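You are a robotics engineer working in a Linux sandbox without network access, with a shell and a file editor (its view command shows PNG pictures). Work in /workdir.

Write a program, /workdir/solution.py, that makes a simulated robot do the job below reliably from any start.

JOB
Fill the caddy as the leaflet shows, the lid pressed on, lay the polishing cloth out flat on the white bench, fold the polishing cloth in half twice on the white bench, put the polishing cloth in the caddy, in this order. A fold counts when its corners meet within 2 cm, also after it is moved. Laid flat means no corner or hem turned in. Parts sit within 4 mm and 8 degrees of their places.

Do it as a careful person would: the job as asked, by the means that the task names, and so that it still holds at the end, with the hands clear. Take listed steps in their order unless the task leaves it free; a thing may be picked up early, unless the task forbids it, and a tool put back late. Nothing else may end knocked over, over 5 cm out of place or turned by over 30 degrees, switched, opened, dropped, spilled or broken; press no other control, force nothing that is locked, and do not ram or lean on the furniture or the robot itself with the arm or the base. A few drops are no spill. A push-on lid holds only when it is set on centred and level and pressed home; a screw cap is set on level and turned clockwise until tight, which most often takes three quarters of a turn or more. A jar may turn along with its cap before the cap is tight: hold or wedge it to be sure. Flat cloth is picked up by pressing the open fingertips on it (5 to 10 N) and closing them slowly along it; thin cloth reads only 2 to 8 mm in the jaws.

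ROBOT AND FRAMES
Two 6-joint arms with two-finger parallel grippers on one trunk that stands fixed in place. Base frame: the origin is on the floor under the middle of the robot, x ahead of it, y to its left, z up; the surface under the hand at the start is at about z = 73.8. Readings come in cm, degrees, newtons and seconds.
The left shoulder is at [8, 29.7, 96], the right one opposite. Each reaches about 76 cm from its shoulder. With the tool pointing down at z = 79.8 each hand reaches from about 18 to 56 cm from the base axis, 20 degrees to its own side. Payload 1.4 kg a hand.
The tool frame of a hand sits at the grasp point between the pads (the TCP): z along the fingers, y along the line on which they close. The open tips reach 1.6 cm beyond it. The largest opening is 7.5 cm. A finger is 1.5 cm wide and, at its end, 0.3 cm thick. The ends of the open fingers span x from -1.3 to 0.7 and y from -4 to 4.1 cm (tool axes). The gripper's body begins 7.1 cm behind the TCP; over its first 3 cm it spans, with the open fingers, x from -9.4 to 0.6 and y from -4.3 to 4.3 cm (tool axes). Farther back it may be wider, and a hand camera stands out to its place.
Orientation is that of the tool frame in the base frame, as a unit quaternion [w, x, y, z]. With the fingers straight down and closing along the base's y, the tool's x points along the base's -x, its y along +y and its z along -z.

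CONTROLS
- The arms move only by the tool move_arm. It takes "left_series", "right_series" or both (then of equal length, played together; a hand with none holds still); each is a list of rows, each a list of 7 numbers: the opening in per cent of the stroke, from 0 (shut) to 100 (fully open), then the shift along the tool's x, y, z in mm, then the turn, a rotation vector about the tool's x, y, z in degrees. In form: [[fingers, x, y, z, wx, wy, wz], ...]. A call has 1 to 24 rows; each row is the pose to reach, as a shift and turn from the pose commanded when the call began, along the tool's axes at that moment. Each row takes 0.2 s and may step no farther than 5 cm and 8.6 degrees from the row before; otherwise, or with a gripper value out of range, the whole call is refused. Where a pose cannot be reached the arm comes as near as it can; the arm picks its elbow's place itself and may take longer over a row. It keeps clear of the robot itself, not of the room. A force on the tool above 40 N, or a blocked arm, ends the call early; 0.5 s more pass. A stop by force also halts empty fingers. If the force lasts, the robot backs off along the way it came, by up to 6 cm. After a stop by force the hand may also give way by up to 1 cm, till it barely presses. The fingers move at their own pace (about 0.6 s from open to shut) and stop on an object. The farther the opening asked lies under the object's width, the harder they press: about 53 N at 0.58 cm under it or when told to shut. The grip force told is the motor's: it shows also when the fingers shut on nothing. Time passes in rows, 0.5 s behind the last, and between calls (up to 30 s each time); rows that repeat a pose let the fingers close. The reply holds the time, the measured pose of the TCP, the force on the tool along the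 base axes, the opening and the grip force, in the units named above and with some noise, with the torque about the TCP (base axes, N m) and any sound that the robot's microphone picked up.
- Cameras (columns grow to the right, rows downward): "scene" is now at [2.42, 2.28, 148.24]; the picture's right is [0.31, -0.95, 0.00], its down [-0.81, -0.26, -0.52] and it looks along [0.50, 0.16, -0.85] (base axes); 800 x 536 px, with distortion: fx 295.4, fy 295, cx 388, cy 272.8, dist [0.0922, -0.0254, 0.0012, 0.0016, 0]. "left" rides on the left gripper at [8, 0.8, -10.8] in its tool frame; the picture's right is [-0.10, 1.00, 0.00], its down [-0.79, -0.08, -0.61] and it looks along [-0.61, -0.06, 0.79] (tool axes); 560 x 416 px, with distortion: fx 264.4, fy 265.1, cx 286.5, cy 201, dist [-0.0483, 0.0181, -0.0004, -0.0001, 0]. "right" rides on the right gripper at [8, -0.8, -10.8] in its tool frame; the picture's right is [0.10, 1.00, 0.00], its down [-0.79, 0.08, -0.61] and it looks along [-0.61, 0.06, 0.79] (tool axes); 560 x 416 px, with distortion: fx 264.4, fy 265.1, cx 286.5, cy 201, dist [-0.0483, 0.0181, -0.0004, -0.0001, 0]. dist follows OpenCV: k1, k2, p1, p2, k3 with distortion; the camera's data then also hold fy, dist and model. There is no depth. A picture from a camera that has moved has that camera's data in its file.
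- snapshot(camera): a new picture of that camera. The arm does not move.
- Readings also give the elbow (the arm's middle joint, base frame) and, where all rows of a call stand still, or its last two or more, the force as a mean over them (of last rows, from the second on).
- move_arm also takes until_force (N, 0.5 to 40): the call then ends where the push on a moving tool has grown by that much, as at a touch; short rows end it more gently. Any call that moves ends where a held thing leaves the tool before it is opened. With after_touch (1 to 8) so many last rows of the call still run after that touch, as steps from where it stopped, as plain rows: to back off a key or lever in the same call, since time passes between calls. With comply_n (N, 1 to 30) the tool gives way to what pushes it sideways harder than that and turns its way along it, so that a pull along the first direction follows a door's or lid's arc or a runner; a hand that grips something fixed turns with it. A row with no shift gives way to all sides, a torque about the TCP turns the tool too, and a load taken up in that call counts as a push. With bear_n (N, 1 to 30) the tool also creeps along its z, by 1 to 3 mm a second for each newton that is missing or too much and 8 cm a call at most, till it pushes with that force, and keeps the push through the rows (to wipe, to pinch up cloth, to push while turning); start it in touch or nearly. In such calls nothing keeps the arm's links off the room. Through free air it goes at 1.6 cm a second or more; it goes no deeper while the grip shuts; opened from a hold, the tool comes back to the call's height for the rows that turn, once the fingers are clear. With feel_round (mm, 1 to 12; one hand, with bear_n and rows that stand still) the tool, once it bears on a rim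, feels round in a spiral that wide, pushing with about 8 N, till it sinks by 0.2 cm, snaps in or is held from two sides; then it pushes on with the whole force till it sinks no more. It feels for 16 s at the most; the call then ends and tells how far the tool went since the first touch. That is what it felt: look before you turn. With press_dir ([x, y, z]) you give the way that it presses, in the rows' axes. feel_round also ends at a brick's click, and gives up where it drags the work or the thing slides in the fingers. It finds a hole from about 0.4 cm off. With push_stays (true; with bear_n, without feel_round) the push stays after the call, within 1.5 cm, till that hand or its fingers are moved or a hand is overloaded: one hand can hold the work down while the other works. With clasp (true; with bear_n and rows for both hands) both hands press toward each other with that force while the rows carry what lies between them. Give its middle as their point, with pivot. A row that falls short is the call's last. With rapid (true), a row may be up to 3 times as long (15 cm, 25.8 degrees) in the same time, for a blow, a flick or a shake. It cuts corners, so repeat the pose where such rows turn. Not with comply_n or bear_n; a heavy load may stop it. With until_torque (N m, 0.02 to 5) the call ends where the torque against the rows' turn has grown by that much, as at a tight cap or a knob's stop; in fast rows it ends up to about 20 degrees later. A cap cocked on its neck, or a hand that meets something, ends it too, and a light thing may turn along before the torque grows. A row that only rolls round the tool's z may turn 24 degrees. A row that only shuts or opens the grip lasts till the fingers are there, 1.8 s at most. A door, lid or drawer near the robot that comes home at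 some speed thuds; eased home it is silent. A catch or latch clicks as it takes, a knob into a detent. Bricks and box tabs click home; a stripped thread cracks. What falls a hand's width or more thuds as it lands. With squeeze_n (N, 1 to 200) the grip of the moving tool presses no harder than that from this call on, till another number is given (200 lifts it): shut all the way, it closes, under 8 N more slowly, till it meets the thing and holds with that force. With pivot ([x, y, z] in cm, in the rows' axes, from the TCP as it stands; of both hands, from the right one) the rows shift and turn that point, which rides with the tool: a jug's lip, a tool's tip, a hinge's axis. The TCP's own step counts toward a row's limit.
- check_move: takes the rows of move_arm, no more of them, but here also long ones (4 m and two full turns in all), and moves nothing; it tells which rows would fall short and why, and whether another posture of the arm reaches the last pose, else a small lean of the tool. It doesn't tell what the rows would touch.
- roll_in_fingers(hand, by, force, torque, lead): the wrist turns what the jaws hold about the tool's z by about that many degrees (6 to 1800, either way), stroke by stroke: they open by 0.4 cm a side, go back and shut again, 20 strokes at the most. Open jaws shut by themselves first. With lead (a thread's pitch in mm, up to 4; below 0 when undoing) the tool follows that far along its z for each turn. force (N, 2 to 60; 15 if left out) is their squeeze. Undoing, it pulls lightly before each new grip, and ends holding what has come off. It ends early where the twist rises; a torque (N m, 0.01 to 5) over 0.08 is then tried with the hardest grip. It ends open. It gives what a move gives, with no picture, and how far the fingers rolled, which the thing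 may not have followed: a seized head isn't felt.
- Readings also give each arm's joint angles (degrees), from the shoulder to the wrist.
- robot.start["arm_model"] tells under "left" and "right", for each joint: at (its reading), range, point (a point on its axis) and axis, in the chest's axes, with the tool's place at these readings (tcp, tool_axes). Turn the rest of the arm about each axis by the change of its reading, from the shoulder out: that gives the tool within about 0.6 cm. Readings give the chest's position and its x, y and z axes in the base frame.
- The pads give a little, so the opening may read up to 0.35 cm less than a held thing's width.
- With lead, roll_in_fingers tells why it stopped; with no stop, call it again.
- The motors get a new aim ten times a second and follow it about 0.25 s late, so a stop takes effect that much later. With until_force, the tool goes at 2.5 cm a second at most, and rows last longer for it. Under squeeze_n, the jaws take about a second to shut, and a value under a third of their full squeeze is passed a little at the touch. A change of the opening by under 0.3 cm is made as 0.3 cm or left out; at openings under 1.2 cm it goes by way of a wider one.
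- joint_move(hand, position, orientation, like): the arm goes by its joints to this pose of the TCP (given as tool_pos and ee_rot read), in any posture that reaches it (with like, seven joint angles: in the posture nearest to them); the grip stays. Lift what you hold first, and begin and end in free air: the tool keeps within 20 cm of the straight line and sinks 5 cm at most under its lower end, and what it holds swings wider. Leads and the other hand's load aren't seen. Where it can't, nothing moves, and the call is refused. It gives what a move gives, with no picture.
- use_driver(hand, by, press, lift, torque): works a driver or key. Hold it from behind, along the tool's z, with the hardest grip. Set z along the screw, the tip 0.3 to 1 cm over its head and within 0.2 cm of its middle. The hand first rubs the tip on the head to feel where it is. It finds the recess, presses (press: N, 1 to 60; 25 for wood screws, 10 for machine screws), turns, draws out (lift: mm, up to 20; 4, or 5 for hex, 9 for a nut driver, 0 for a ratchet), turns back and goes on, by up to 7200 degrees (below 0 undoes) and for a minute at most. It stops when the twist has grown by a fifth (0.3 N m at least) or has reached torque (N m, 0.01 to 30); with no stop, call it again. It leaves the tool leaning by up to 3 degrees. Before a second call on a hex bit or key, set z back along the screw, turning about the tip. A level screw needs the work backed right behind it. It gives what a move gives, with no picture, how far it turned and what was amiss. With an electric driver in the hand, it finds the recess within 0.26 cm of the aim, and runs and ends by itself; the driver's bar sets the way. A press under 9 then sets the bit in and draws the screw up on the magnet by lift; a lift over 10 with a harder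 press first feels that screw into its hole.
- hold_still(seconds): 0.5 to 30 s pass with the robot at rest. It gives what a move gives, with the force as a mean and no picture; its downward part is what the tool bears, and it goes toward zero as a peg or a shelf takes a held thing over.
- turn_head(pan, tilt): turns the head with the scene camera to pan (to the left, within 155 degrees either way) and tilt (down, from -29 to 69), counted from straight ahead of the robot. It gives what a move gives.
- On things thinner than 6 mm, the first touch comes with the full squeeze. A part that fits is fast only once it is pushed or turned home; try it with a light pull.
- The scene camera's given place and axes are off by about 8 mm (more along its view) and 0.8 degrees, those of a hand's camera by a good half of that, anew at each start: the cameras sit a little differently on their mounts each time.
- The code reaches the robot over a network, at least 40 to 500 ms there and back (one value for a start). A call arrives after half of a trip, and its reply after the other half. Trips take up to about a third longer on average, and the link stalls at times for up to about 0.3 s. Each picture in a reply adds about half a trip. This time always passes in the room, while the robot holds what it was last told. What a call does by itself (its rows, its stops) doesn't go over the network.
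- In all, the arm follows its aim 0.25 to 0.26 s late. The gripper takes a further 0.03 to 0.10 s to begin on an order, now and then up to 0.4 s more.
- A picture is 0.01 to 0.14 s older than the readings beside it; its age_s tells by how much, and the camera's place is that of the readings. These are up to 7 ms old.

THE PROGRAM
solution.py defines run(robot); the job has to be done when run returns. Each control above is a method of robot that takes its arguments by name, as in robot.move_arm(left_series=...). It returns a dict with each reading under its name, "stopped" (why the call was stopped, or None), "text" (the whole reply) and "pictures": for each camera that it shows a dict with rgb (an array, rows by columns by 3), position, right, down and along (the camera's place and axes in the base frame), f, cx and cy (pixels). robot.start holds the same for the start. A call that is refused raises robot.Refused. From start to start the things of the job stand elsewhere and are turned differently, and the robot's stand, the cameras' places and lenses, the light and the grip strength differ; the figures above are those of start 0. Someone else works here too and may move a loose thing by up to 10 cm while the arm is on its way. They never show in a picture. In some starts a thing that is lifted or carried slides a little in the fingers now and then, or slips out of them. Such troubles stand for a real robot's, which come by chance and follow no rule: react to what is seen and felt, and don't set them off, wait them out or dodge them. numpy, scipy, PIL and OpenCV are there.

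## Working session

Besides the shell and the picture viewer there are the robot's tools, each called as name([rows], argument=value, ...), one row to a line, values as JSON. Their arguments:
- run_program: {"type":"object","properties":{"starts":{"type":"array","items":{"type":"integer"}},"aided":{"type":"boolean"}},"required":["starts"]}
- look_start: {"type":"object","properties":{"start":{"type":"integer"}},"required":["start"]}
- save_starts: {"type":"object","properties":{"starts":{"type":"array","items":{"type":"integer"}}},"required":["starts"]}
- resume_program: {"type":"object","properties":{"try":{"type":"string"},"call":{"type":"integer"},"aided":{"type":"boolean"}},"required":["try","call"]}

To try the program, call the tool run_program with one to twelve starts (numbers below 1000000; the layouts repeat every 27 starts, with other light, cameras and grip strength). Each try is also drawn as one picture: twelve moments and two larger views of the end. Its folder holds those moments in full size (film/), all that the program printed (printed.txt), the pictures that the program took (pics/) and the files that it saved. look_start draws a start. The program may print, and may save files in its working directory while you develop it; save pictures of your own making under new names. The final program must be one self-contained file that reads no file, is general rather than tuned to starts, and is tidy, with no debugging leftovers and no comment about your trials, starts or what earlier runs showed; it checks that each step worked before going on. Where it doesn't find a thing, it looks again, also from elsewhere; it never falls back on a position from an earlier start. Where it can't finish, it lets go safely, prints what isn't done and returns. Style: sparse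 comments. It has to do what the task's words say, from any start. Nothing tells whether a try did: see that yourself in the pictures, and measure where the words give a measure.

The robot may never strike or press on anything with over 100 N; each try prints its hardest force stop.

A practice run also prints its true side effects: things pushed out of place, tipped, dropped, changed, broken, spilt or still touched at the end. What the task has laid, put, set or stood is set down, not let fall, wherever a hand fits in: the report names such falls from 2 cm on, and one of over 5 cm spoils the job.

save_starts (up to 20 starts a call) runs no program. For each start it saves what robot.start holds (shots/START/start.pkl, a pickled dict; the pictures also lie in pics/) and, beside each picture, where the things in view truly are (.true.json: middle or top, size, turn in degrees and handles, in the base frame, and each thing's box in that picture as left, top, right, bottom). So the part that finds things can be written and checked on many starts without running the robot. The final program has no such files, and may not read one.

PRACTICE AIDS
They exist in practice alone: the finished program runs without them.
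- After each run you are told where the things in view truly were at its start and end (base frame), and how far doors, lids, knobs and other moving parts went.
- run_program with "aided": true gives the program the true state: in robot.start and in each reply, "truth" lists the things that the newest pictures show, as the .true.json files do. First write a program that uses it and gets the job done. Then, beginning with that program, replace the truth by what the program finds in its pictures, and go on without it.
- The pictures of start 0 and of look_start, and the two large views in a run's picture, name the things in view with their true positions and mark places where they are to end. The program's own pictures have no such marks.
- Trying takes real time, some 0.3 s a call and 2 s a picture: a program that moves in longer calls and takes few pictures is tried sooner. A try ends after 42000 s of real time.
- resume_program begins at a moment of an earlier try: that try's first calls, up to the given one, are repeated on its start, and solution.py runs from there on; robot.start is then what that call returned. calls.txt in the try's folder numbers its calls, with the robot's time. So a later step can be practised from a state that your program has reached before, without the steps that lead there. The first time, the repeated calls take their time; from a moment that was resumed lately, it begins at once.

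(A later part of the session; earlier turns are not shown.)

View /workdir/v/a.png

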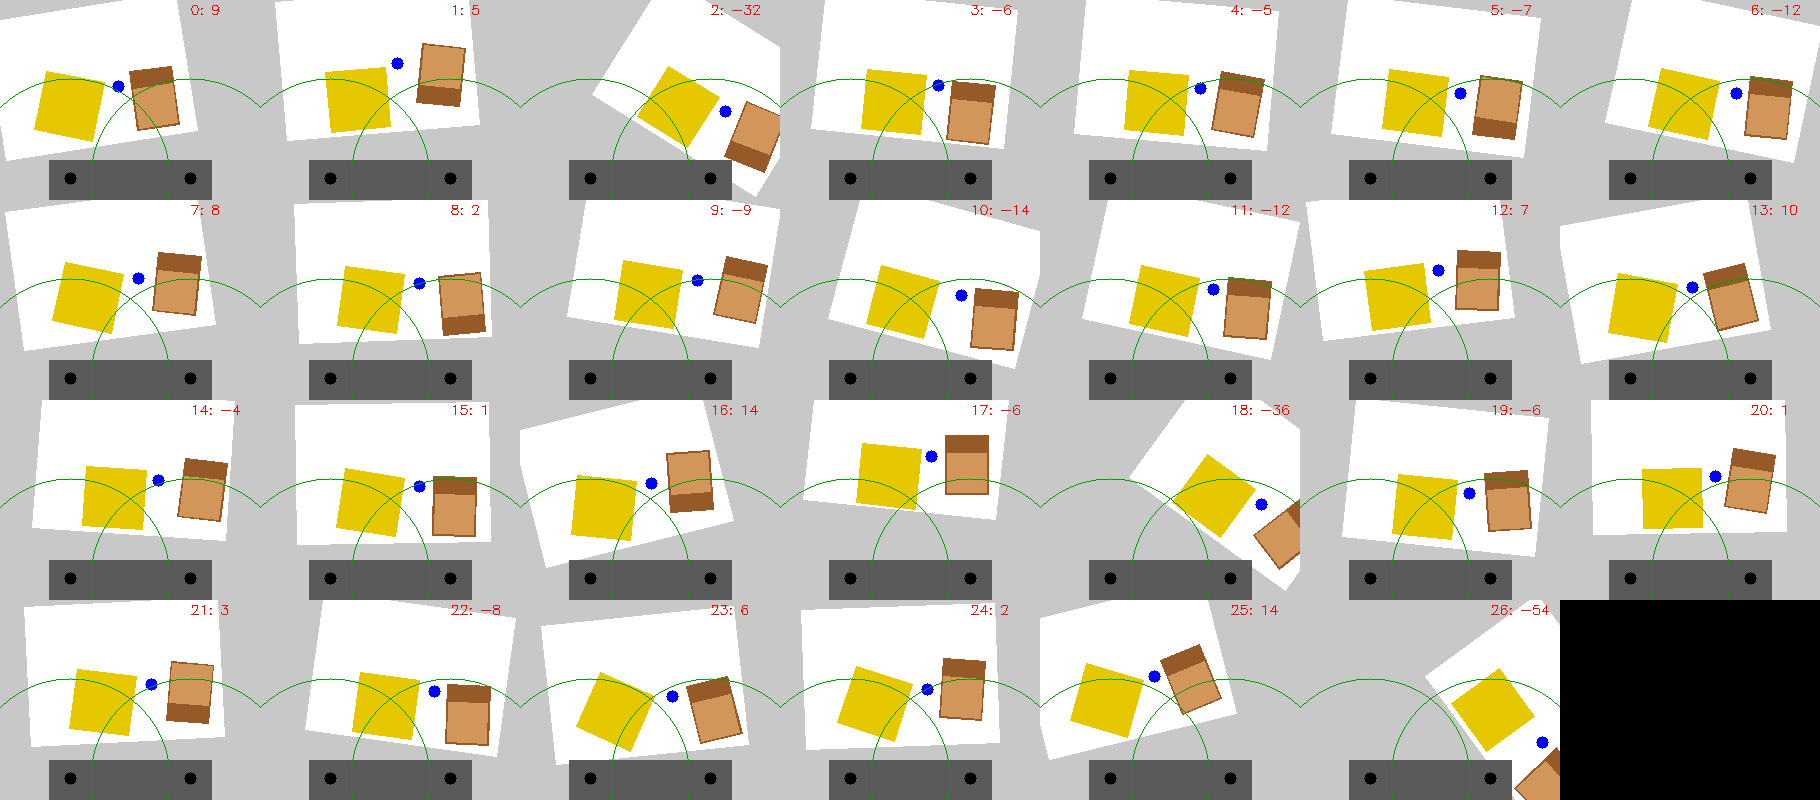

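```bash
cd /workdir/dev && wc -l *.py | tail -80 | awk '{printf "%s:%s ", $2,$1}' && echo && cat hands.py
```

```text
e32.py:9 e4.py:74 e5.py:39 e6.py:83 e7.py:54 e8.py:67 e9.py:55 e_.py:8 ed.py:4 ex.py:26 find.py:175 ft.py:14 gs.py:11 h1.py:21 h2.py:20 h3.py:13 hands.py:245 hands_c.py:216 hands_mid.py:174 hz.py:14 job.py:26 k0.py:20 kin.py:161 lib.py:35 mkstate.py:19 opt.py:4 outline.py:179 p1.py:13 parts.py:482 pz.py:14 r0.py:5 rig.py:254 sh.py:16 shapes.py:256 state.py:12 t1.py:48 t10.py:33 t11.py:23 t12.py:20 t13.py:22 t14.py:14 t15.py:19 t16.py:18 t17.py:37 t18.py:30 t19.py:14 t2.py:28 t20.py:23 t21.py:23 t22.py:22 t23.py:16 t24.py:17 t25.py:20 t3.py:21 t30.py:23 t31.py:28 t32.py:16 t33.py:14 t4.py:27 t5.py:16 t6.py:28 t7.py:11 t8.py:25 t9.py:17 tr.py:7 truth.py:7 util.py:15 view.py:64 world.py:182 x0.py:145 x1.py:20 x2.py:17 x3.py:22 x4.py:21 x5.py:23 x6.py:18 x7.py:16 zm.py:7 zo.py:9 total:7826 


# ---------------------------------------------------------------- pinching and carrying cloth

PINCH_TILTS = (0, 12, -12, 24, 35, -24, 46, -35)
LEAST_GAP = 0.07
LAYER = 0.1
MARGIN = 1.1
BANK = 50
UNCURL = 80
SCOOP = 57
MOUTH = 4.5
FARTHEST = 80


def lowest_tip(R):
    """From the TCP to where the shut fingers would touch the bench."""
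    tips = FINGER_OUTLINE[2:5] * [1, 0, 1] @ R.T
    weight = np.exp((tips[:, 2].min() - tips[:, 2]) / 0.25)
    return np.r_[(weight @ tips / weight.sum())[:2], tips[:, 2].min()]


def stance_at(point, azimuth, tilt=0.0, bank=0.0):
    return np.r_[point, azimuth, tilt, bank]


def moved(stance, shift):
    return np.r_[stance[:3] + shift, stance[3:]]


def banked(stance, bank):
    return np.r_[stance[:5], bank]


def gone_along(stance, corner, found):
    """The stance, gone along with a corner to where that was found."""
    offset = stance[:3] - corner.point
    point = found.at(offset @ corner.along, offset @ corner.inward)
    return np.r_[point[:2], stance[2], stance[3] + wrap(heading(found.inward) - heading(corner.inward)), stance[4:]]


def drawn_back(stance):
    """From where the hand's camera has the spot in view."""
    return moved(stance, (UP - toward(stance[3]) * np.tan(np.radians(max(stance[4], 0)))) * 5.5)


def withdrawn(stance, outward):
    return moved(stance, outward * 3.8 + UP * 2.0) * [1, 1, 1, 1, 1, 0.7]


class Pincher(Packer):
    """Works with stances: the fingertips' place, then the tool's azimuth, tilt and bank."""

    def reach(self, hand, stance):
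        """Joint readings for a stance, and how far the fingers have to lean outward to get there."""
        ahead = heading(stance[:3] - arm_root(hand))
        axes = rot_z(np.clip(stance[3] - ahead, -118, 118)) @ rot_x(stance[5]) @ tool_axes(0, stance[4])

        def leaning(lean):
            R = rot_z(ahead) @ rot_y(-lean) @ axes
            T = pose(R, stance[:3] - lowest_tip(R))
            q = self.solve(hand, T, False)
            slack = np.minimum(q - JOINT_MIN - [0, 0, 12, 0, 0, 0], JOINT_MAX - q)[1:5].min()
            return q, 0.0 if slack > 2.5 else 0.01 + norm((self.world.tool(hand, q) - T)[:3, 3])

        misses = {}
        for lean in range(0, 100, 8):
            q, misses[lean] = leaning(lean)
            if not misses[lean]:
                for less in (4, 2, 1) if lean else ():
                    nearer, miss = leaning(lean - less)
                    q, lean = (q, lean) if miss else (nearer, lean - less)
                return q, lean
        lean = min(misses, key=misses.get)
        return leaning(lean)[0], lean if misses[lean] < 0.1 else np.inf

    def tips(self, hand):
        tool = self.tool(hand)
        return tool[:3, 3] + lowest_tip(tool[:3, :3])

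    def strain(self, hand, way, pinching):
        """How awkward it is for one arm to pass through these stances, and its joint readings on the way."""
        qs, cost, inward = [], 0.0, np.sign(way[-1, 5]) * left_of(toward(way[-1, 3]))
        for stance in [*way, withdrawn(way[-1], -inward)]:
            q, lean = self.reach(hand, stance)
            low = stance[2] < self.world.level + 2.5
            twisted = max(abs(stance[3] - heading(stance[:3] - arm_root(hand))), abs(q[5]) + 2, 100) - 100
            if np.isinf(lean) or (low and twisted > 17) or (pinching and not qs and lean > 3):
                return np.inf, None
            qs.append(q)
            cost += (lean / (35 if low else 200)) ** 2 + (twisted / (25 if low else 60)) ** 2
        if way[-1, 5]:
            fingers = fk(hand, qs[-2])[:3, 2]
            cost += 8 * max(0, 1 - np.degrees(np.arctan2(fingers @ inward, -fingers[2])) / BANK) ** 1.5
        room = self.room(hand, qs, 1.5 if way[-1, 5] else 4.0, skip=[OTHER[hand], "cloth"]).min()
        return cost + 6 * max(0, 1 - room) if room > 0.2 else np.inf, qs

    def nearest_roll(self, hand, way):
        """The way, with the hand turned half round if that eases the wrist."""
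        way = np.array(way)
        roll = np.mean([stance[3] - heading(stance[:3] - arm_root(hand)) for stance in way[[0, -1]]])
        turns = round(roll / 180)
        return (way - [0, 0, 0, 180 * turns, 0, 0]) * [1, 1, 1, 1, 1, (-1) ** turns]

    def choose(self, ways, leeway, pinching=True, flip=0.0):
        """Turns each hand within the leeway, and tilts it, so that its way can be gone. Gives (cost, ways)."""
        found = {}
        for hand, way in ways.items():
            way, found[hand] = np.array(way), []
            if norm((way[:, :3] - arm_root(hand)) * LEVEL).max() > FARTHEST:
                return np.inf, None
            roll = way[0, 3] - heading(way[0, :3] - arm_root(hand))
            trials = [(2 * (off / leeway) ** 2 + ((tilt - way[0, 4]) / 45) ** 2 + flip * turn / 180, off, turn, tilt, bank)
                      for off in np.linspace(-leeway, leeway, 9 if leeway > 30 else 5) for turn in (0, 180)[:1 + pinching]
                      for tilt in PINCH_TILTS for bank in (BANK, 40, 30, 15)[:4 if way[-1, 5] else 1]]
            for cost, off, turn, tilt, bank in sorted(trials, key=lambda trial: trial[0] - trial[-1] / 10):
                azimuths = way[:, 3] + (wrap(roll + off + turn) - roll if pinching else off)
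                banks = np.r_[way[0, 5], np.clip(way[1:, 5], -bank, bank)] * (-1 if turn else 1)
                trial = np.c_[way[:, :3], azimuths, [tilt] * len(way), banks]
                strain, qs = self.strain(hand, trial, pinching)
                if strain < np.inf:
                    found[hand].append((cost + strain, {hand: trial}, [arm_balls(hand, q) for q in qs]))
                if len(found[hand]) >= 16 * len(ways):
                    break
            if not found[hand]:
                return np.inf, None
        if len(ways) == 1:
            return min(found[hand], key=lambda option: option[0])[:2]
        best = (np.inf, None)
        for a, b in sorted(itertools.product(*found.values()), key=lambda pair: pair[0][0] + pair[1][0]):
            if a[0] + b[0] < best[0]:
                between = min(map(apart, a[2], b[2]))
                cost = a[0] + b[0] + 0.4 * max(0, 4 - between) ** 2
                if between > 1.8 and cost < best[0]:
                    best = (cost, {**a[1], **b[1]})
        return best

    def carry(self, ways, step=2.0, free=False):
        """Takes the hands together through their stances."""
        rows = {hand: [] for hand in ways}
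        for goals in zip(*ways.values()):
            changes = np.array([goal - self.stance[hand] for hand, goal in zip(ways, goals)])
            count = int(max(norm(changes[:, :3]).max() / step, np.abs(changes[:, 3:]).max() / 6)) + 1
            for hand, goal in zip(ways, goals):
                between = np.linspace(self.stance[hand], goal, count + 1)[1:]
                rows[hand] += [(self.reach(hand, stance)[0], self.grip[hand]) for stance in between]
                self.stance[hand] = goal
        for _ in range(3):
            why = self.follow(rows, free)
            if not why or "left the tool" not in why:
                break
            done = np.argmin(sum(norm(np.array([q for q, _ in rows[hand]]) - self.q[hand]) for hand in ways))
            rows = {hand: series[done:] for hand, series in rows.items()}
        return why

    def hover(self, hand, stance, opening):
        self.stance[hand] = drawn_back(stance)
        if self.travel(hand, self.reach(hand, self.stance[hand])[0], opening):
            raise Slip(f"the {hand} hand didn't get to the cloth")

    def touch(self, hand, stance, force):
        """Sets the fingertips down and presses on."""
        self.carry({hand: [moved(stance, UP * 3), moved(stance, UP * 1.4)]}, 1.2, free=True)
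        dbg("touch", self, hand, self.tips(hand) - self.stance[hand][:3])
        if norm((self.tips(hand) - stance[:3]) * LEVEL) > 0.2:
            self.carry({hand: [moved(stance, UP * 1.1)]}, free=True)
        self.carry({hand: [stance]}, 0.5)
        for _ in range(3):
            q = self.reach(hand, stance)[0]
            self.play({hand: [(self.pushing(hand, q, -UP * force), self.grip[hand])] * 2})
            sunk = stance[2] - self.tips(hand)[2]
            if sunk < 0.2:
                break
            stance = moved(stance, -UP * sunk)
        dbg("touch", self, hand, self.tips(hand) - self.stance[hand][:3])

    def bear(self, rows, force, **options):
        """Presses on through each hand's rows of (stance, opening)."""
        return self.play({hand: [(self.pushing(hand, self.reach(hand, stance)[0], -UP * force), gap) for stance, gap in series]
                          for hand, series in rows.items()}, **options)

    def level_jaws(self, stances, force):
        """Rocks the open jaws to feel at which bank both fingertips bear."""
        heights = []
        for rock in (-5, 5):
            self.bear({hand: [(banked(stance, stance[5] + rock), self.grip[hand])] for hand, stance in stances.items()}, force)
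            heights.append({hand: self.tips(hand)[2] for hand in stances})
        dbg("level", self, {hand: 50 * (heights[0][hand] - heights[1][hand]) / self.grip[hand] for hand in stances})
        return {hand: banked(stance, stance[5] + np.clip(50 * (heights[0][hand] - heights[1][hand]) / self.grip[hand], -4, 4))
                for hand, stance in stances.items()}

    def pinch(self, stances, inward, grip):
        """The outer finger pushes the cloth's edge up, while the inner one pins any layers; then the jaws shut in the air."""
        def closing(stance, gap):
            rise = np.degrees(LAYER * grip.layers * (1 / gap - 1 / opening)) * left_of(toward(stance[3])) @ inward
            return banked(moved(stance, inward * (opening - gap) / 2), stance[5] + rise) if grip.layers > 1 else stance

        opening = grip.bite + MARGIN
        for hand, stance in stances.items():
            self.touch(hand, stance, grip.force)
        if grip.layers > 1:
            stances = self.level_jaws(stances, grip.force)
        for gap in np.linspace(opening, grip.half, 5)[1:]:
            for _ in range(3):
                if not self.bear({hand: [(closing(stance, gap), gap)] * 2 for hand, stance in stances.items()}, grip.force, squeeze_n=8):
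                    break
        dbg("half", self, stances)
        stances = {hand: closing(stance, grip.half) for hand, stance in stances.items()}
        self.stance.update(stances)
        self.carry({hand: [moved(stance, (UP + inward * 0.75) * grip.lift)] for hand, stance in stances.items()}, 1.0)
        self.play({hand: [(self.order[hand], 0.0)] * 2 for hand in stances})
        self.carry({hand: [moved(stance, UP * 2 + inward * 1.5)] for hand, stance in stances.items()}, 1.0)
        dbg("pinch", self, stances)

    def scoop(self, hand, stance, inward):
        """Slides the lower finger under a rounded crease and shuts the jaws on its faces."""
        def opened(gap, down):
            slope = np.radians(abs(stance[5]))
            return moved(stance, (inward * np.cos(slope) + UP * np.sin(slope)) * gap / 2 - (UP + inward) * down)

        outside = moved(opened(MOUTH, 0.9), -inward * 3.5)
        self.touch(hand, outside, 3)
        self.bear({hand: [(between, MOUTH) for between in np.linspace(outside, opened(MOUTH, 0.9), 10)]}, 2)
        for gap, down in ((3, 0.8), (2, 0.6), (1, 0.3), (0, 0)):
            self.follow({hand: [(self.reach(hand, opened(gap, down))[0], gap)] * 2}, False, squeeze_n=8)
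        self.jaws(hand, 0.0)
        self.stance[hand] = stance

    def uncurl(self, hands, inward):
        """Lets the hanging cloth's weight undo the bend that the pinch has put in its hem."""
        self.carry({hand: [banked(self.stance[hand], UNCURL * np.sign(left_of(toward(self.stance[hand][3])) @ inward)), self.stance[hand]]
                    for hand in hands})

    def has_cloth(self, hand):
        return self.grip[hand] == 0 and self.gap(hand) > LEAST_GAP

    def let_go(self, hands, outward):
        """Opens the jaws wide and draws them off the cloth's edge."""
        self.play({hand: [(self.order[hand], 4.0)] * 2 for hand in hands})
        ends = {hand: withdrawn(self.stance[hand], outward) for hand in hands}
        self.carry({hand: [end, np.r_[moved(end, UP * 5 - outward * 2)[:5], 0]] for hand, end in ends.items()}, 1.0)

    def make_way(self, ways):
        for hand, way in ways.items() if len(ways) == 1 else []:
            self.park([OTHER[hand]], passing=[self.reach(hand, stance)[0] for stance in way])
```

```bash
cd /workdir/dev && cat cloth.py
```

```text
# ---------------------------------------------------------------- laying out and folding

HANG = {1: 46.0, 2: 37.0}
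FOLDED = CLOTH_SIDE / 2
Grip = namedtuple("Grip", "aside short low layers width bite force half lift thick", defaults=[None] * 6)
TIP = Grip(aside=1.0, short=1.5, low=1.4, layers=0, bite=2.9, force=5, half=1.1, lift=0.6, thick=9)
SINGLE = Grip(aside=3.3, short=1.0, low=1.9, layers=1, bite=3.0, force=6.5, half=1.4, lift=0.5, thick=0.55)
DOUBLE = Grip(aside=6.2, short=1.6, low=2.2, layers=2, width=FOLDED, bite=3.3, force=7, half=1.7, lift=0.7, thick=0.7)
CREASE = Grip(aside=FOLDED / 2, short=1.8, low=2.8, layers=4, width=FOLDED)
RELAID = 8.0
ARC = ((16, 8, 0), (10.5, 7.7, 0), (5.5, 5, 0.6), (1.8, 1.7, 1), (0, 0, 1))


def towed(corner, aside, goals, length):
    """Where a held edge's corner passes as the cloth is drawn to these points and swings in behind."""
    corners = []
    for goal in goals:
        start = corner.at(aside, 0)
        for point in np.linspace(start, goal, 3 * int(norm(goal - start) / 6 + 1) + 1)[1:]:
            R = rot_z(heading(corner.at(aside, 0.7 * length) - point) - heading(corner.inward))
            corner = Corner(point - R @ corner.along * aside, R @ corner.along, R @ corner.inward)
            corners.append(corner)
    return corners[2::3]


def inward_turn(corners):
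    """On which side of two held corners the cloth lay, seen from behind the hands: ahead (0) or behind (180)."""
    return 0 if left_of(corners["left"].along) @ corners["left"].inward > 0 else 180


class Folder(Pincher):
    def __init__(self, robot):
        super().__init__(robot)
        self.stance, self.released, self.sides, self.stale = {}, [], [], 0

    # Seeing

    def see_cloth(self):
        """The cloth's outline on the bench, from the head."""
        zone = self.bench @ pose(p=[-12, 0, 0.1])
        self.park(watch=plane_grid(zone @ pose(p=[0, 16, 0]), (22, 30), 4).reshape(-1, 3))
        pan, tilt = self.state["head pan, tilt"]
        for turn in (0, 15, -15):
            if turn:
                self.read(self.robot.turn_head(pan=pan + turn, tilt=tilt))
            view = self.look()
            for name in ("caddy", "stand"):
                if name not in self.world.on or self.observe(view, name, 0.6) < 0.35:
                    self.track(view, name)
            bare = ~view.hull(apply(inv(view.T) @ self.world.place("caddy"), SHAPES["caddy"].corners), 2)
            outline = Outline(view, zone, (27, 49), bare)
            if outline.area > 30:
                self.heap, self.site = heap_points(view, self.bench, bare), self.find_site()
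                dbg("cloth", self, outline, self.sides)
                return outline
        raise Trouble("the cloth wasn't found")

    def close_look(self, hand, point):
        view = self.look(hand)
        for name in ("caddy", "stand"):
            if name in self.world.on and self.in_sight(view, name) > 0.7:
                self.observe(view, name, 0.65)
        outline = Outline(view, pose(self.bench[:3, :3], self.grounded(point) + UP * 0.15), (20, 20), ~self.cover(view, "bench"))
        dbg("close", self, view, outline)
        return outline

    def grounded(self, point):
        return np.r_[point[:2], self.world.level]

    def crowding(self, points):
        """How badly cloth at these points would lie."""
        inside = apply(inv(self.bench), points)[:, 0].min() + BENCH_HALF[0]
        return (max(0, 4.5 - self.distance(points + UP, ["cloth"]).min()) / 1.5) ** 2 + max(0, 2.5 - inside) ** 2

    def find_site(self):
        """Where to lay the cloth so that each hand reaches two corners; x is the way from the robot."""
        def cost(T):
            total = self.crowding(apply(T, square)) + (heading(T[:3, 0]) / 70) ** 2
            for hand in HANDS:
                corners = apply(T, np.array([[-1, SIDE[hand], 0], [1, SIDE[hand], 0]]) * 13.5)
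                far = norm((corners - arm_root(hand)) * LEVEL)
                wall = BENCH_HALF[1] - apply(inv(self.bench), corners)[:, 1]
                total += (np.maximum([(far - 50) / 9, (far - 66) / 1.5, (28 - far) / 4, (16 - wall) / 5], 0) ** 2).sum()
            return total

        square = plane_grid(pose(), [CLOTH_SIDE / 2] * 2, CLOTH_SIDE / 10).reshape(-1, 3)
        spots = plane_grid(pose(p=[-13, 19, 0]), (6, 12), 1.5).reshape(-1, 3)
        return min((self.bench @ pose(rot_z(turn), spot) for spot in spots for turn in range(-30, 111, 10)), key=cost)

    # Laying out

    def take(self, stances, find, inward, grip):
        """Pinches the cloth where a close look shows it to be. Gives the stances used."""
        hands, used, deeper = list(stances), {}, 0.0
        for hand in hands:
            self.hover(hand, stances[hand], grip.bite + MARGIN)
        for _ in range(3):
            for hand in hands:
                used[hand] = find(hand, self.close_look(hand, stances[hand][:3]))
                if used[hand] is None:
                    raise Slip("the cloth wasn't where it had been seen")
            self.pinch({hand: moved(used[hand], inward * deeper) for hand in hands}, inward, grip)
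            if not all(map(self.has_cloth, hands)):
                grip = grip._replace(force=grip.force + 2, half=0.7 * grip.half, lift=0.5 * grip.lift)
                deeper += 0.6
            hands = [hand for hand in hands if not self.has_cloth(hand) or self.gap(hand) > grip.thick]
            for hand in hands:
                self.carry({hand: [moved(used[hand], UP * 0.8)]}, 1.0)
                self.jaws(hand, grip.bite + MARGIN)
                self.carry({hand: [drawn_back(used[hand])]})
            for hand in HANDS:
                self.sync(hand)
            if not hands:
                return used
        raise Slip("the cloth wasn't gripped")

    def take_tip(self, hand, stance, tip):
        def find(_, outline):
            point = outline.tip(tip.point, tip.inward)
            if point is not None:
                return moved(stance, (point - tip.point) * LEVEL)
            return stance if outline.share(stance[:3] + BALL)[1] > 0.3 else None

        stance = banked(stance, 4 * left_of(toward(stance[3])) @ tip.inward)
        self.take({hand: stance}, find, tip.inward, TIP)

    def take_hem(self, ways, corners, grip):
        def find(hand, outline):
            found = outline.corner(corners[hand], grip.width)
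            dbg("corner", self, outline, corners[hand], found)
            return found and gone_along(ways[hand][0], corners[hand], found)

        return self.take({hand: way[0] for hand, way in ways.items()}, find, next(iter(corners.values())).inward, grip)

    def tip_stances(self, tips):
        """For pinching tips of the cloth. Two hands close across the line between them."""
        between, stances = np.mean([tip.point for tip in tips.values()], 0), {}
        for hand, tip in tips.items():
            along = unit(between - tip.point) if len(tips) == 2 else tip.inward
            bite = tip.inward * 0.8 + along * 0.9 if tip.square > 0.3 and len(tips) == 2 else tip.inward * 1.7
            stances[hand] = stance_at(self.grounded(tip.point + bite), heading(along))
        return stances

    def hem_stance(self, corner, grip=SINGLE):
        """For pinching across a hem; banked, so that the outer finger gets under it."""
        point = self.grounded(corner.at(grip.aside, (grip.bite - MARGIN) / 2))
        bank = np.degrees(LAYER * grip.layers / (grip.bite + MARGIN)) if grip.layers > 1 else 4
        return stance_at(point, heading(corner.along), bank=bank * left_of(corner.along) @ corner.inward)

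    def lift_ways(self, starts, middle):
        """Ways from these stances up to over the site, and down again there."""
        between = np.mean([start[:3] for start in starts.values()], 0)
        turn = wrap(heading(self.site[:3, 1]) - heading(starts["left"][:3] - between)) if len(starts) == 2 else 0.0
        stages = ((between, 0, 0), (0.5 * (between + middle), 20, 0.3),
                  (self.site[:3, 3], HANG[len(starts)], 1), (self.site[:3, 3], 1, 1))
        return {hand: [stance_at(self.grounded(at) + UP * height + rot_z(share * turn) @ (start[:3] - between), start[3] + share * turn)
                       for at, height, share in stages] for hand, start in starts.items()}

    def hem_ways(self, outline, corners):
        """For lifting the cloth by a hem, clear of any corner that is turned in."""
        starts = {hand: self.hem_stance(corner, SINGLE._replace(aside=max(SINGLE.aside, 1.4 * outline.lack(corner) + 2.2)))
                  for hand, corner in corners.items()}
        return self.choose(self.lift_ways(starts, outline.points.mean(0)), 24, flip=0.5)

    def best_hold(self, outline, luck):
        """What to lift the cloth by: best of all a straight, smooth hem, else tips."""
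        tips = [tip for tip in outline.vertices() if apply(inv(self.bench), tip.point + tip.inward * 1.9)[0] > 0.5 - BENCH_HALF[0]]
        worth, middle = {}, outline.points.mean(0)
        for tip in tips:
            before = [square for point, square in self.released if norm((point - tip.point) * LEVEL) < 7]
            tip.square = max([tip.square] + [0.6 * square for square in before])
            worth[tip] = min(tip.square, 0.6) - (0.3 + 0.4 * self.stale) * bool(before) + luck()
        holds = [(worth[tip] - 0.6, {hand: tip}) for tip in tips for hand in HANDS]
        for a, b in itertools.permutations(tips, 2):
            span, bulge = norm(a.point - b.point) / CLOTH_SIDE, outline.bulge(a, b)
            hem = min(span, 1) * (0.5 + min(max(a.square, b.square), 0.6)) / (1 + (bulge / 1.5) ** 2)
            if span > 0.4:
                holds.append((worth[a] + worth[b] + (hem if span < 1.07 else -1.0), {"left": a, "right": b}))
        hems = outline.hems() if outline.area > 0.7 * CLOTH_SIDE ** 2 else []
        for a, b in hems:
            lacks = outline.lack(a), outline.lack(b)
            if 0.92 < norm(a.point - b.point) / CLOTH_SIDE < 1.07 and outline.stray(a, b) < 1.0 and max(lacks) < 3.6:
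                value = 4.2 - outline.ruffle(a, b) / min(outline.ruffle(*ends) for ends in hems) - 0.12 * sum(lacks) + luck()
                holds += [(value, dict(zip(HANDS, ends))) for ends in ((a, b), (b, a))]
        best = (-np.inf, None, None)
        for value, hold in sorted(holds, key=lambda entry: -entry[0]):
            if value > best[0]:
                if isinstance(hold.get("left"), Corner):
                    cost, ways = self.hem_ways(outline, hold)
                else:
                    cost, ways = self.choose(self.lift_ways(self.tip_stances(hold), middle), 80, flip=0.5)
                dbg("hold", self, value, cost, hold)
                if value - 0.25 * cost > best[0]:
                    best = (value - 0.25 * cost, hold, ways)
        if best[1] is None:
            raise Trouble("no hand reaches the cloth")
        return best[1:]

    def span(self):
        return norm(self.stance["left"][:3] - self.stance["right"][:3])

    def stretch(self):
        """Moves the hands apart till the cloth holds them back."""
        def spans():
            return self.span(), norm(self.tips("left") - self.tips("right"))

        def widen(by):
            self.carry({hand: [moved(self.stance[hand], self.site[:3, 1] * SIDE[hand] * by / 2)] for hand in HANDS})

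        asked, got = spans()
        while asked - got < 1.7 and got < 41 and all(map(self.has_cloth, HANDS)):
            widen(1.6)
            asked, got = spans()
        dbg("stretch", self, asked, got)
        widen(got + 0.7 - asked)

    def plan_trail(self, turns, runs, half, grip, ending):
        """The best way to lower the hanging cloth while drawing it along, so that it trails out flat.

        Gives the ways, which go on as the ending says, and the corner that will lie behind each hand."""
        hands = [hand for hand in HANDS if self.has_cloth(hand)]
        across, trials = self.site[:3, 1], []
        drop = HANG[len(hands)] - 10
        for turn, aside, run, drag in itertools.product(turns, (0, 3, -3, 6, -6), runs, (12, 8, 4)):
            way = rot_z(turn) @ self.site[:3, 0]
            middle = self.site[:3, 3] + way * run + across * aside
            strip = plane_grid(pose(rot_z(heading(way)), middle), half, 1)
            cost = self.crowding(strip.reshape(-1, 3)) + max(0, 2 - self.distance(strip[0] - way * drag + UP, ["cloth"]).min())
            cost += (aside / 4) ** 2 + (3 * run / np.ptp(runs)) ** 2 - 2 * abs(way @ across) - drag / 2
            trials.append((cost, way, middle - way * half[0], drag))
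        best = (np.inf,)
        for cost, way, hem, drag in sorted(trials, key=lambda trial: trial[0]):
            if cost + 3 < best[0]:
                ways, corners = {}, {}
                for hand in hands:
                    out = across * SIDE[hand] * (len(hands) - 1)
                    corners[hand] = Corner(hem + out * half[1], -out, way)
                    azimuth, tilt = self.stance[hand][3:5]
                    azimuth += wrap(heading(way) + 90 - azimuth, 180)
                    ways[hand] = [stance_at(corners[hand].at(grip.aside, x, drop + z), azimuth, tilt) for x, z in ((-drag, 2), (4, -2.7))]
                    ways[hand] += ending(corners[hand], azimuth)
                strain, ways = self.choose(ways, 24 if grip.layers else 80, pinching=False)
                best = min(best, (cost + strain, ways, corners), key=lambda plan: plan[0])
        if np.isinf(best[0]):
            raise Slip("there is no way to lay the cloth")
        dbg("lay", self, *best[:2])
        return best[1:]

    def settle(self, ways):
        """Goes to the start of the ways and lets the hanging cloth swing out."""
        self.carry({hand: way[:1] for hand, way in ways.items()}, 1.2, free=True)
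        self.read(self.robot.hold_still(seconds=2.5))

    def onto(self, corner, grip, azimuth, course):
        """The way on which a held hem comes down onto a corner, with the fingers pointing ever more toward the cloth."""
        azimuth += wrap(heading(corner.inward) + 90 - azimuth, 180)
        bank = BANK * np.sign(left_of(toward(azimuth)) @ corner.inward * grip.layers)
        return [stance_at(corner.at(grip.aside, grip.short + back, grip.low + z), azimuth, bank=bank * share) for back, z, share in course]

    def lay(self, hands, turns, grip):
        def ending(corner, azimuth):
            return self.onto(Corner(corner.at(0, length), corner.along, -corner.inward), grip, azimuth, ((6, 3.5, 0.7), (0, 0, 1)))

        length = HANG[len(hands)] - 7
        width = self.span() + 2 * grip.aside if len(hands) == 2 else 12.0
        ways, corners = self.plan_trail(turns, range(-6, 9, 3), (length / 2, width / 2), grip, ending)
        self.settle(ways)
        self.carry({hand: way[1:] for hand, way in ways.items()})
        self.let_go(hands, corners[hands[0]].inward)
        return {hand: way[-1, :3] for hand, way in ways.items()}

    def spread(self, outline, luck, turn_over):
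< truncated lines 275-307 >
...gonal) + 90)
        cost, ways = min((self.choose({hand: [start]}, 28, flip=0.5) for hand in HANDS), key=lambda plan: plan[0])
        dbg("lay", self, cost, ways)
        if not ways:
            return None
        (hand, (start,)), = ways.items()
        start[5] = -3 * np.sign(left_of(toward(start[3])) @ corner.diagonal)
        self.make_way(ways)
        self.hover(hand, start, 0.5)
        for stroked in (False, True):
            outline = self.close_look(hand, corner.point)
            found = outline.corner(corner)
            dbg("corner", self, outline, corner, found); dbg("lack", self, found and float(outline.lack(found)))
            if not found:
                return None
            if stroked or outline.lack(found) < 0.9:
                return outline.lack(found) < 1.35
            start[:3] = self.grounded(found.point + found.diagonal * np.clip(2 * outline.lack(found) + 1.5, 4.5, STROKE))
            self.skim(hand, start, np.sign(start[5]) * left_of(toward(start[3])))
            self.jaws(hand, 0.5)

    def corners_open(self, outline):
        seen = [(self.smooth(corner), outline.lack(corner) < 1.2) for corner, _ in outline.hems()]
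        return all(afar if close is None else close for close, afar in seen)

    # Folding

    def first_ways(self, ends, mates):
        """For both hands to turn a hem over onto its mates, or without those to lift it. Gives (cost, ways, corners, mates)."""
        corners = dict(zip(HANDS, sorted(ends, key=lambda end: -end.point @ self.site[:3, 1])))
        starts = {hand: self.hem_stance(corner) for hand, corner in corners.items()}
        ways = self.lift_ways(starts, ends[0].at(FOLDED, FOLDED))
        mates = mates and {hand: min(mates, key=lambda mate: norm(mate.point - corners[hand].point)) for hand in HANDS}
        for hand, start in starts.items():
            onward = self.onto(mates[hand], SINGLE, start[3], ARC) if mates else ways[hand][1:]
            ways[hand] = [start, moved(start, ends[0].inward * 8 + UP * 8)] + onward
        cost, ways = self.choose(ways, 16, flip=0.5)
        return cost + RELAID * (not mates), ways, corners, mates

    def plan_first(self, hems):
        best = (np.inf,)
        for ends, mates in zip(hems, hems[2:] + hems[:2]):
            ahead = ends[0].inward @ self.site[:3, 0]
            for onto in (mates, None):
                if abs(ahead) > 0.55 and (onto or (best[0] > RELAID and ahead > 0)):
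                    best = min(best, self.first_ways(ends, onto), key=lambda plan: plan[0])
        return best

    def plan_second(self, hems, side):
        """For one hand to tow an end of the doubled cloth to where it can turn it over onto the other end."""
        trials = []
        for hem, other in zip(hems, hems[2:] + hems[:2]):
            corner, mate = (max(ends, key=lambda end: end.point @ side) for ends in (hem, other))
            start = self.hem_stance(corner, DOUBLE)
            tows = [(0, 0), *itertools.product((7, 14, 21), (0, 35, -35, 70, -70))]
            for far, swing in tows if abs(corner.inward @ side) < 0.7 else []:
                passed = towed(corner, DOUBLE.aside, [corner.at(DOUBLE.aside, 0) - rot_z(swing) @ corner.inward * far], CLOTH_SIDE)
                end, R = passed[-1], rot_z(heading(passed[-1].inward) - heading(corner.inward))
                onto = Corner(end.point + R @ (mate.point - corner.point), R @ mate.along, R @ mate.inward)
                way = [start, moved(start, corner.inward * 8 + UP * 8)]
                for between in passed if far else []:
                    way += self.onto(between, DOUBLE, start[3], [(1, 2, 0.5), (6, 6, 0.2)][:1 + (between is end)])
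                way += self.onto(onto, DOUBLE, start[3], ARC)
                cost = self.crowding(np.array([end.at(a, b) for a in range(0, 16, 3) for b in range(6, 31, 3)])) + far / 20 + (swing / 60) ** 2
                trials += [(cost + min(self.strain(hand, self.nearest_roll(hand, way), True)[0], 30), cost, hand, way, corner, onto)
                           for hand in HANDS]
        best = (np.inf,)
        for count, (_, cost, hand, way, corner, onto) in enumerate(sorted(trials, key=lambda trial: trial[0])[:20]):
            if cost + count < best[0]:
                strain, ways = self.choose({hand: way}, 12, flip=0.5)
                best = min(best, (cost + strain, ways, {hand: corner}, {hand: onto}), key=lambda plan: plan[0])
        return best

    def take_layers(self, ways, corners, grip):
        """Lifts a hem and sees that no layer stays behind."""
        starts = self.take_hem(ways, corners, grip)
        for hand, way in ways.items():
            corners[hand] = Corner(corners[hand].point + (starts[hand] - way[0])[:3], corners[hand].along, corners[hand].inward)
            way[:, :3] += (starts[hand] - way[0])[:3]
        self.carry({hand: way[1:2] for hand, way in ways.items()}, 1.5, free=True)
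        dbg("down", self, corners)
        for hand, corner in corners.items():
            behind = np.array([corner.at(a, b) for a in range(9) for b in (0.5, 1.5, 2.5)])
            if not self.has_cloth(hand) or (grip.width and self.close_look(hand, corner.point).share(behind)[1] > 0.2):
                self.carry({hand: [moved(start, UP * 1.5)] for hand, start in starts.items()}, 1.5)
                self.let_go(list(ways), -corner.inward)
                raise Slip("a layer of the cloth stayed behind")

    def close_fold(self, ways, mates, grip):
        """Lays the held hem on the corners that it is to meet, as the hands see them."""
        span = len(ways) == 2 and self.span()
        for stage in (slice(1, -3), slice(-3, -2), slice(-2, None)):
            for hand, way in ways.items() if stage.start < 0 else []:
                outline = self.close_look(hand, mates[hand].point)
                found = outline.corner(mates[hand], grip.width) or mates[hand]
                dbg("corner", self, outline, mates[hand], found)
                way[:] = [gone_along(stance, mates[hand], found) for stance in way]
                way[:, :3] += (found.at(grip.aside, grip.short) - way[-1, :3]) * LEVEL
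                mates[hand] = found
            parts = {hand: way[stage].copy() for hand, way in ways.items()}
            if span:
                between = parts["left"][:, :3] - parts["right"][:, :3]
                for hand, part in parts.items():
                    part[:, :3] += SIDE[hand] * (unit(between) * span - between) / 2
            self.carry(parts, 1.2 if stage.start < 0 else 1.5, free=True)
        self.carry({hand: [self.stance[hand]] for hand in ways}, free=True)
        dbg("down", self, mates)
        self.let_go(list(ways), -next(iter(mates.values())).inward)
        dbg("down", self, None)

    def fold(self, outline, sides):
        """Turns a hem over onto its mates. If they are out of reach, lifts the cloth, trails half of it out and comes back."""
        def ending(corner, azimuth):
            return self.onto(corner, grip, azimuth, ((19, 8, 0),) + ARC)

        grip = DOUBLE if sides else SINGLE
        cost, *plan = self.plan_second(outline.hems(), sides[0]) if sides else self.plan_first(outline.hems())
        dbg("lay", self, cost, plan and plan[0])
        if np.isinf(cost):
            raise Blocked("the cloth lies badly for folding")
        ways, corners, mates = plan
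        self.make_way(ways)
        self.take_layers(ways, corners, grip)
        if not mates:
            self.carry({hand: way[2:4] for hand, way in ways.items()})
            self.uncurl(HANDS, self.site[:3, 0])
            half = (8, self.span() / 2 + grip.aside)
            ways, mates = self.plan_trail([inward_turn(corners)], range(-9, 12, 3), half, grip, ending)
            self.settle(ways)
        self.close_fold(ways, mates, grip)
        sides.append(-next(iter(mates.values())).inward)

    # Stowing

    def in_tray(self, corner):
        """Where a corner of the crease ends when the cloth is towed in over the nearer side of the tray."""
        caddy = self.world.place("caddy")
        middle = apply(caddy, TRAY_MIDDLE)
        inward = caddy[:3, 0] * np.sign((corner.point - middle) @ caddy[:3, 0])
        along = left_of(inward) * np.sign(left_of(corner.inward) @ corner.along)
        return Corner(middle - (along + inward) * FOLDED / 2, along, inward)

    def stow_ways(self, corner):
        """For towing the folded cloth by its crease; if it hung free, its layers would part. Gives (cost, ways)."""
        place, azimuth = self.in_tray(corner), heading(corner.along)
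        goals = [place.at(CREASE.aside, back) for back in (24, 0)]
        swing = wrap(heading(corner.at(CREASE.aside, FOLDED) - goals[0]) - heading(corner.inward))
        if abs(swing) > 45 or corner.inward @ place.inward < 0.3:
            return np.inf, None
        way = [stance_at(self.grounded(corner.at(CREASE.aside, 2.9)) + UP * 1.2, azimuth, bank=SCOOP * left_of(corner.along) @ corner.inward)]
        for between in [corner] + towed(corner, CREASE.aside, goals, FOLDED / 2)[:-1]:
            way += self.onto(between, CREASE, azimuth, [(0, 2.4, 1)])
        way += self.onto(place, CREASE, azimuth, [(2, 1.7, 1), (0, 0, 0.9)])
        cost, ways = min((self.choose({hand: way}, 12, flip=0.5) for hand in HANDS), key=lambda plan: plan[0])
        return cost + (swing / 30) ** 2, ways

    def plan_shove(self, outline, side):
        """How to push and turn the folded cloth to where it can be towed from. Gives (cost, hand, way, turn)."""
        corner, trials = outline.hem(-side)[0], []
        start, place = self.grounded(outline.quad().mean(0)), self.in_tray(corner)
        square = plane_grid(pose(), [FOLDED / 2] * 2, FOLDED / 4).reshape(-1, 3)
        for spot, hand, extra in itertools.product(plane_grid(pose(p=start), (12, 12), 4).reshape(-1, 3), HANDS, (0, 20, -20)):
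            turn = wrap(heading(spot - place.at(CREASE.aside, 24)) + extra - heading(corner.inward))
            ahead = heading((start + spot) / 2 - arm_root(hand))
            way = np.linspace(stance_at(start, ahead - turn / 2), stance_at(spot, ahead + turn / 2), 5)
            if not any(self.reach(hand, stance)[1] for stance in way[[0, -1]]):
                along, inward = np.array([corner.along, corner.inward]) @ rot_z(turn).T
                crease = Corner(spot - (along + inward) * FOLDED / 2, along, inward)
                cost = self.crowding(spot + 1.2 * square) + norm(spot - start) / 15 + 3 * (1 - inward @ place.inward)
                tight = self.crowding(spot + square - inward * 8)
                trials.append((cost + min(tight, 3) + abs(extra) / 50, cost, hand, way, turn, crease))
        best = (np.inf,)
        for count, (_, cost, hand, way, turn, crease) in enumerate(sorted(trials, key=lambda trial: trial[0])[:40]):
            if cost + count / 2 < best[0] and self.strain(hand, way, True)[0] < 3:
                best = min(best, (cost + self.stow_ways(crease)[0], hand, way, turn), key=lambda plan: plan[0])
        return best

    def shove(self, hand, way):
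        self.make_way({hand: way})
        self.hover(hand, way[0], STROKE)
        self.touch(hand, way[0], 4)
        self.bear({hand: [(stance, STROKE) for stance in np.linspace(way[0], way[-1], 36)]}, 4)
        self.stance[hand] = way[-1]
        self.carry({hand: [drawn_back(way[-1])]})

    def stow(self, outline, sides):
        """Tows the folded cloth over the rim into the tray, or turns it for that. Gives whether it is in."""
        corner = outline.hem(-sides[1])[0]
        cost, ways = self.stow_ways(corner)
        dbg("lay", self, cost, ways)
        if cost > 8:
            better, *shove = self.plan_shove(outline, sides[1])
            dbg("lay", self, better, shove and {shove[0]: shove[1]})
            if better + 4 < cost:
                self.shove(*shove[:2])
                sides[:] = [rot_z(shove[2]) @ side for side in sides]
                return False
        if not ways:
            raise Blocked("the folded cloth can't be brought to the caddy")
        (hand, way), = ways.items()
        place = self.in_tray(corner)
        self.make_way(ways)
        self.hover(hand, moved(way[0], UP - corner.inward * 3), MOUTH)
        found = self.close_look(hand, corner.point).corner(corner, FOLDED)
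        if not found:
            raise Slip("the cloth wasn't where it had been seen")
        way[:2] = [gone_along(stance, corner, found) for stance in way[:2]]
        self.scoop(hand, way[0], found.inward)
        for part in (way[1:2], way[2:-6], way[-6:-4], way[-4:]):
            self.carry({hand: [gone_along(stance, place, self.in_tray(corner)) for stance in part]}, 1.2, free=True)
            if not self.has_cloth(hand):
                raise Slip("the folded cloth isn't held")
            self.close_look(hand, place.point)
            dbg("tow", self, hand)
        self.let_go([hand], -place.inward)
        dbg("tow", self, hand)
        return True

    def put_down(self):
        """After a mishap: lowers what the hands hold of the cloth onto the bench."""
        hands = [hand for hand in HANDS if self.has_cloth(hand)]
        if hands:
            self.carry({hand: [np.r_[self.grounded(self.stance[hand]) + UP * 1.5, self.stance[hand][3:]]] for hand in hands})
            self.let_go(hands, np.zeros(3))

    def lay_flat(self, outline, anew):
        """Lifts and lays the cloth till it lies flat with no corner or hem turned in. Gives its outline."""
        area, dice = 0.0, np.random.default_rng(0)
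        for lays in range(20):
            square = outline.flaw([]) < 1 + 0.03 * lays and (lays or not anew)
            if square:
                flat = self.corners_open(outline)
                outline = self.see_cloth()
                if flat:
                    return outline
            self.stale, area = (self.stale + 1) * (abs(outline.area - area) < 40), outline.area
            try:
                self.spread(outline, lambda: dice.normal(0, 0.03 + 0.06 * self.stale), square)
            except Slip as slip:
                dbg("slip", self, slip)
                self.put_down()
            outline = self.see_cloth()
        raise Trouble("the cloth doesn't lie flat")

    def pack_cloth(self):
        """Takes the cloth on, step by step, from whatever state it is seen in."""
        sides, astray = self.sides, False
        for _ in range(20):
            outline = self.see_cloth()
            while sides and (astray or outline.flaw(sides) > 1):
                sides.pop()
            try:
                if len(sides) < 2:
                    self.fold(outline if sides else self.lay_flat(outline, astray), sides)
                elif self.stow(outline, sides):
                    return
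                astray = False
            except Slip as slip:
                dbg("slip", self, slip)
                astray = isinstance(slip, Blocked)
                self.put_down()
        raise Trouble("the cloth isn't folded")
```

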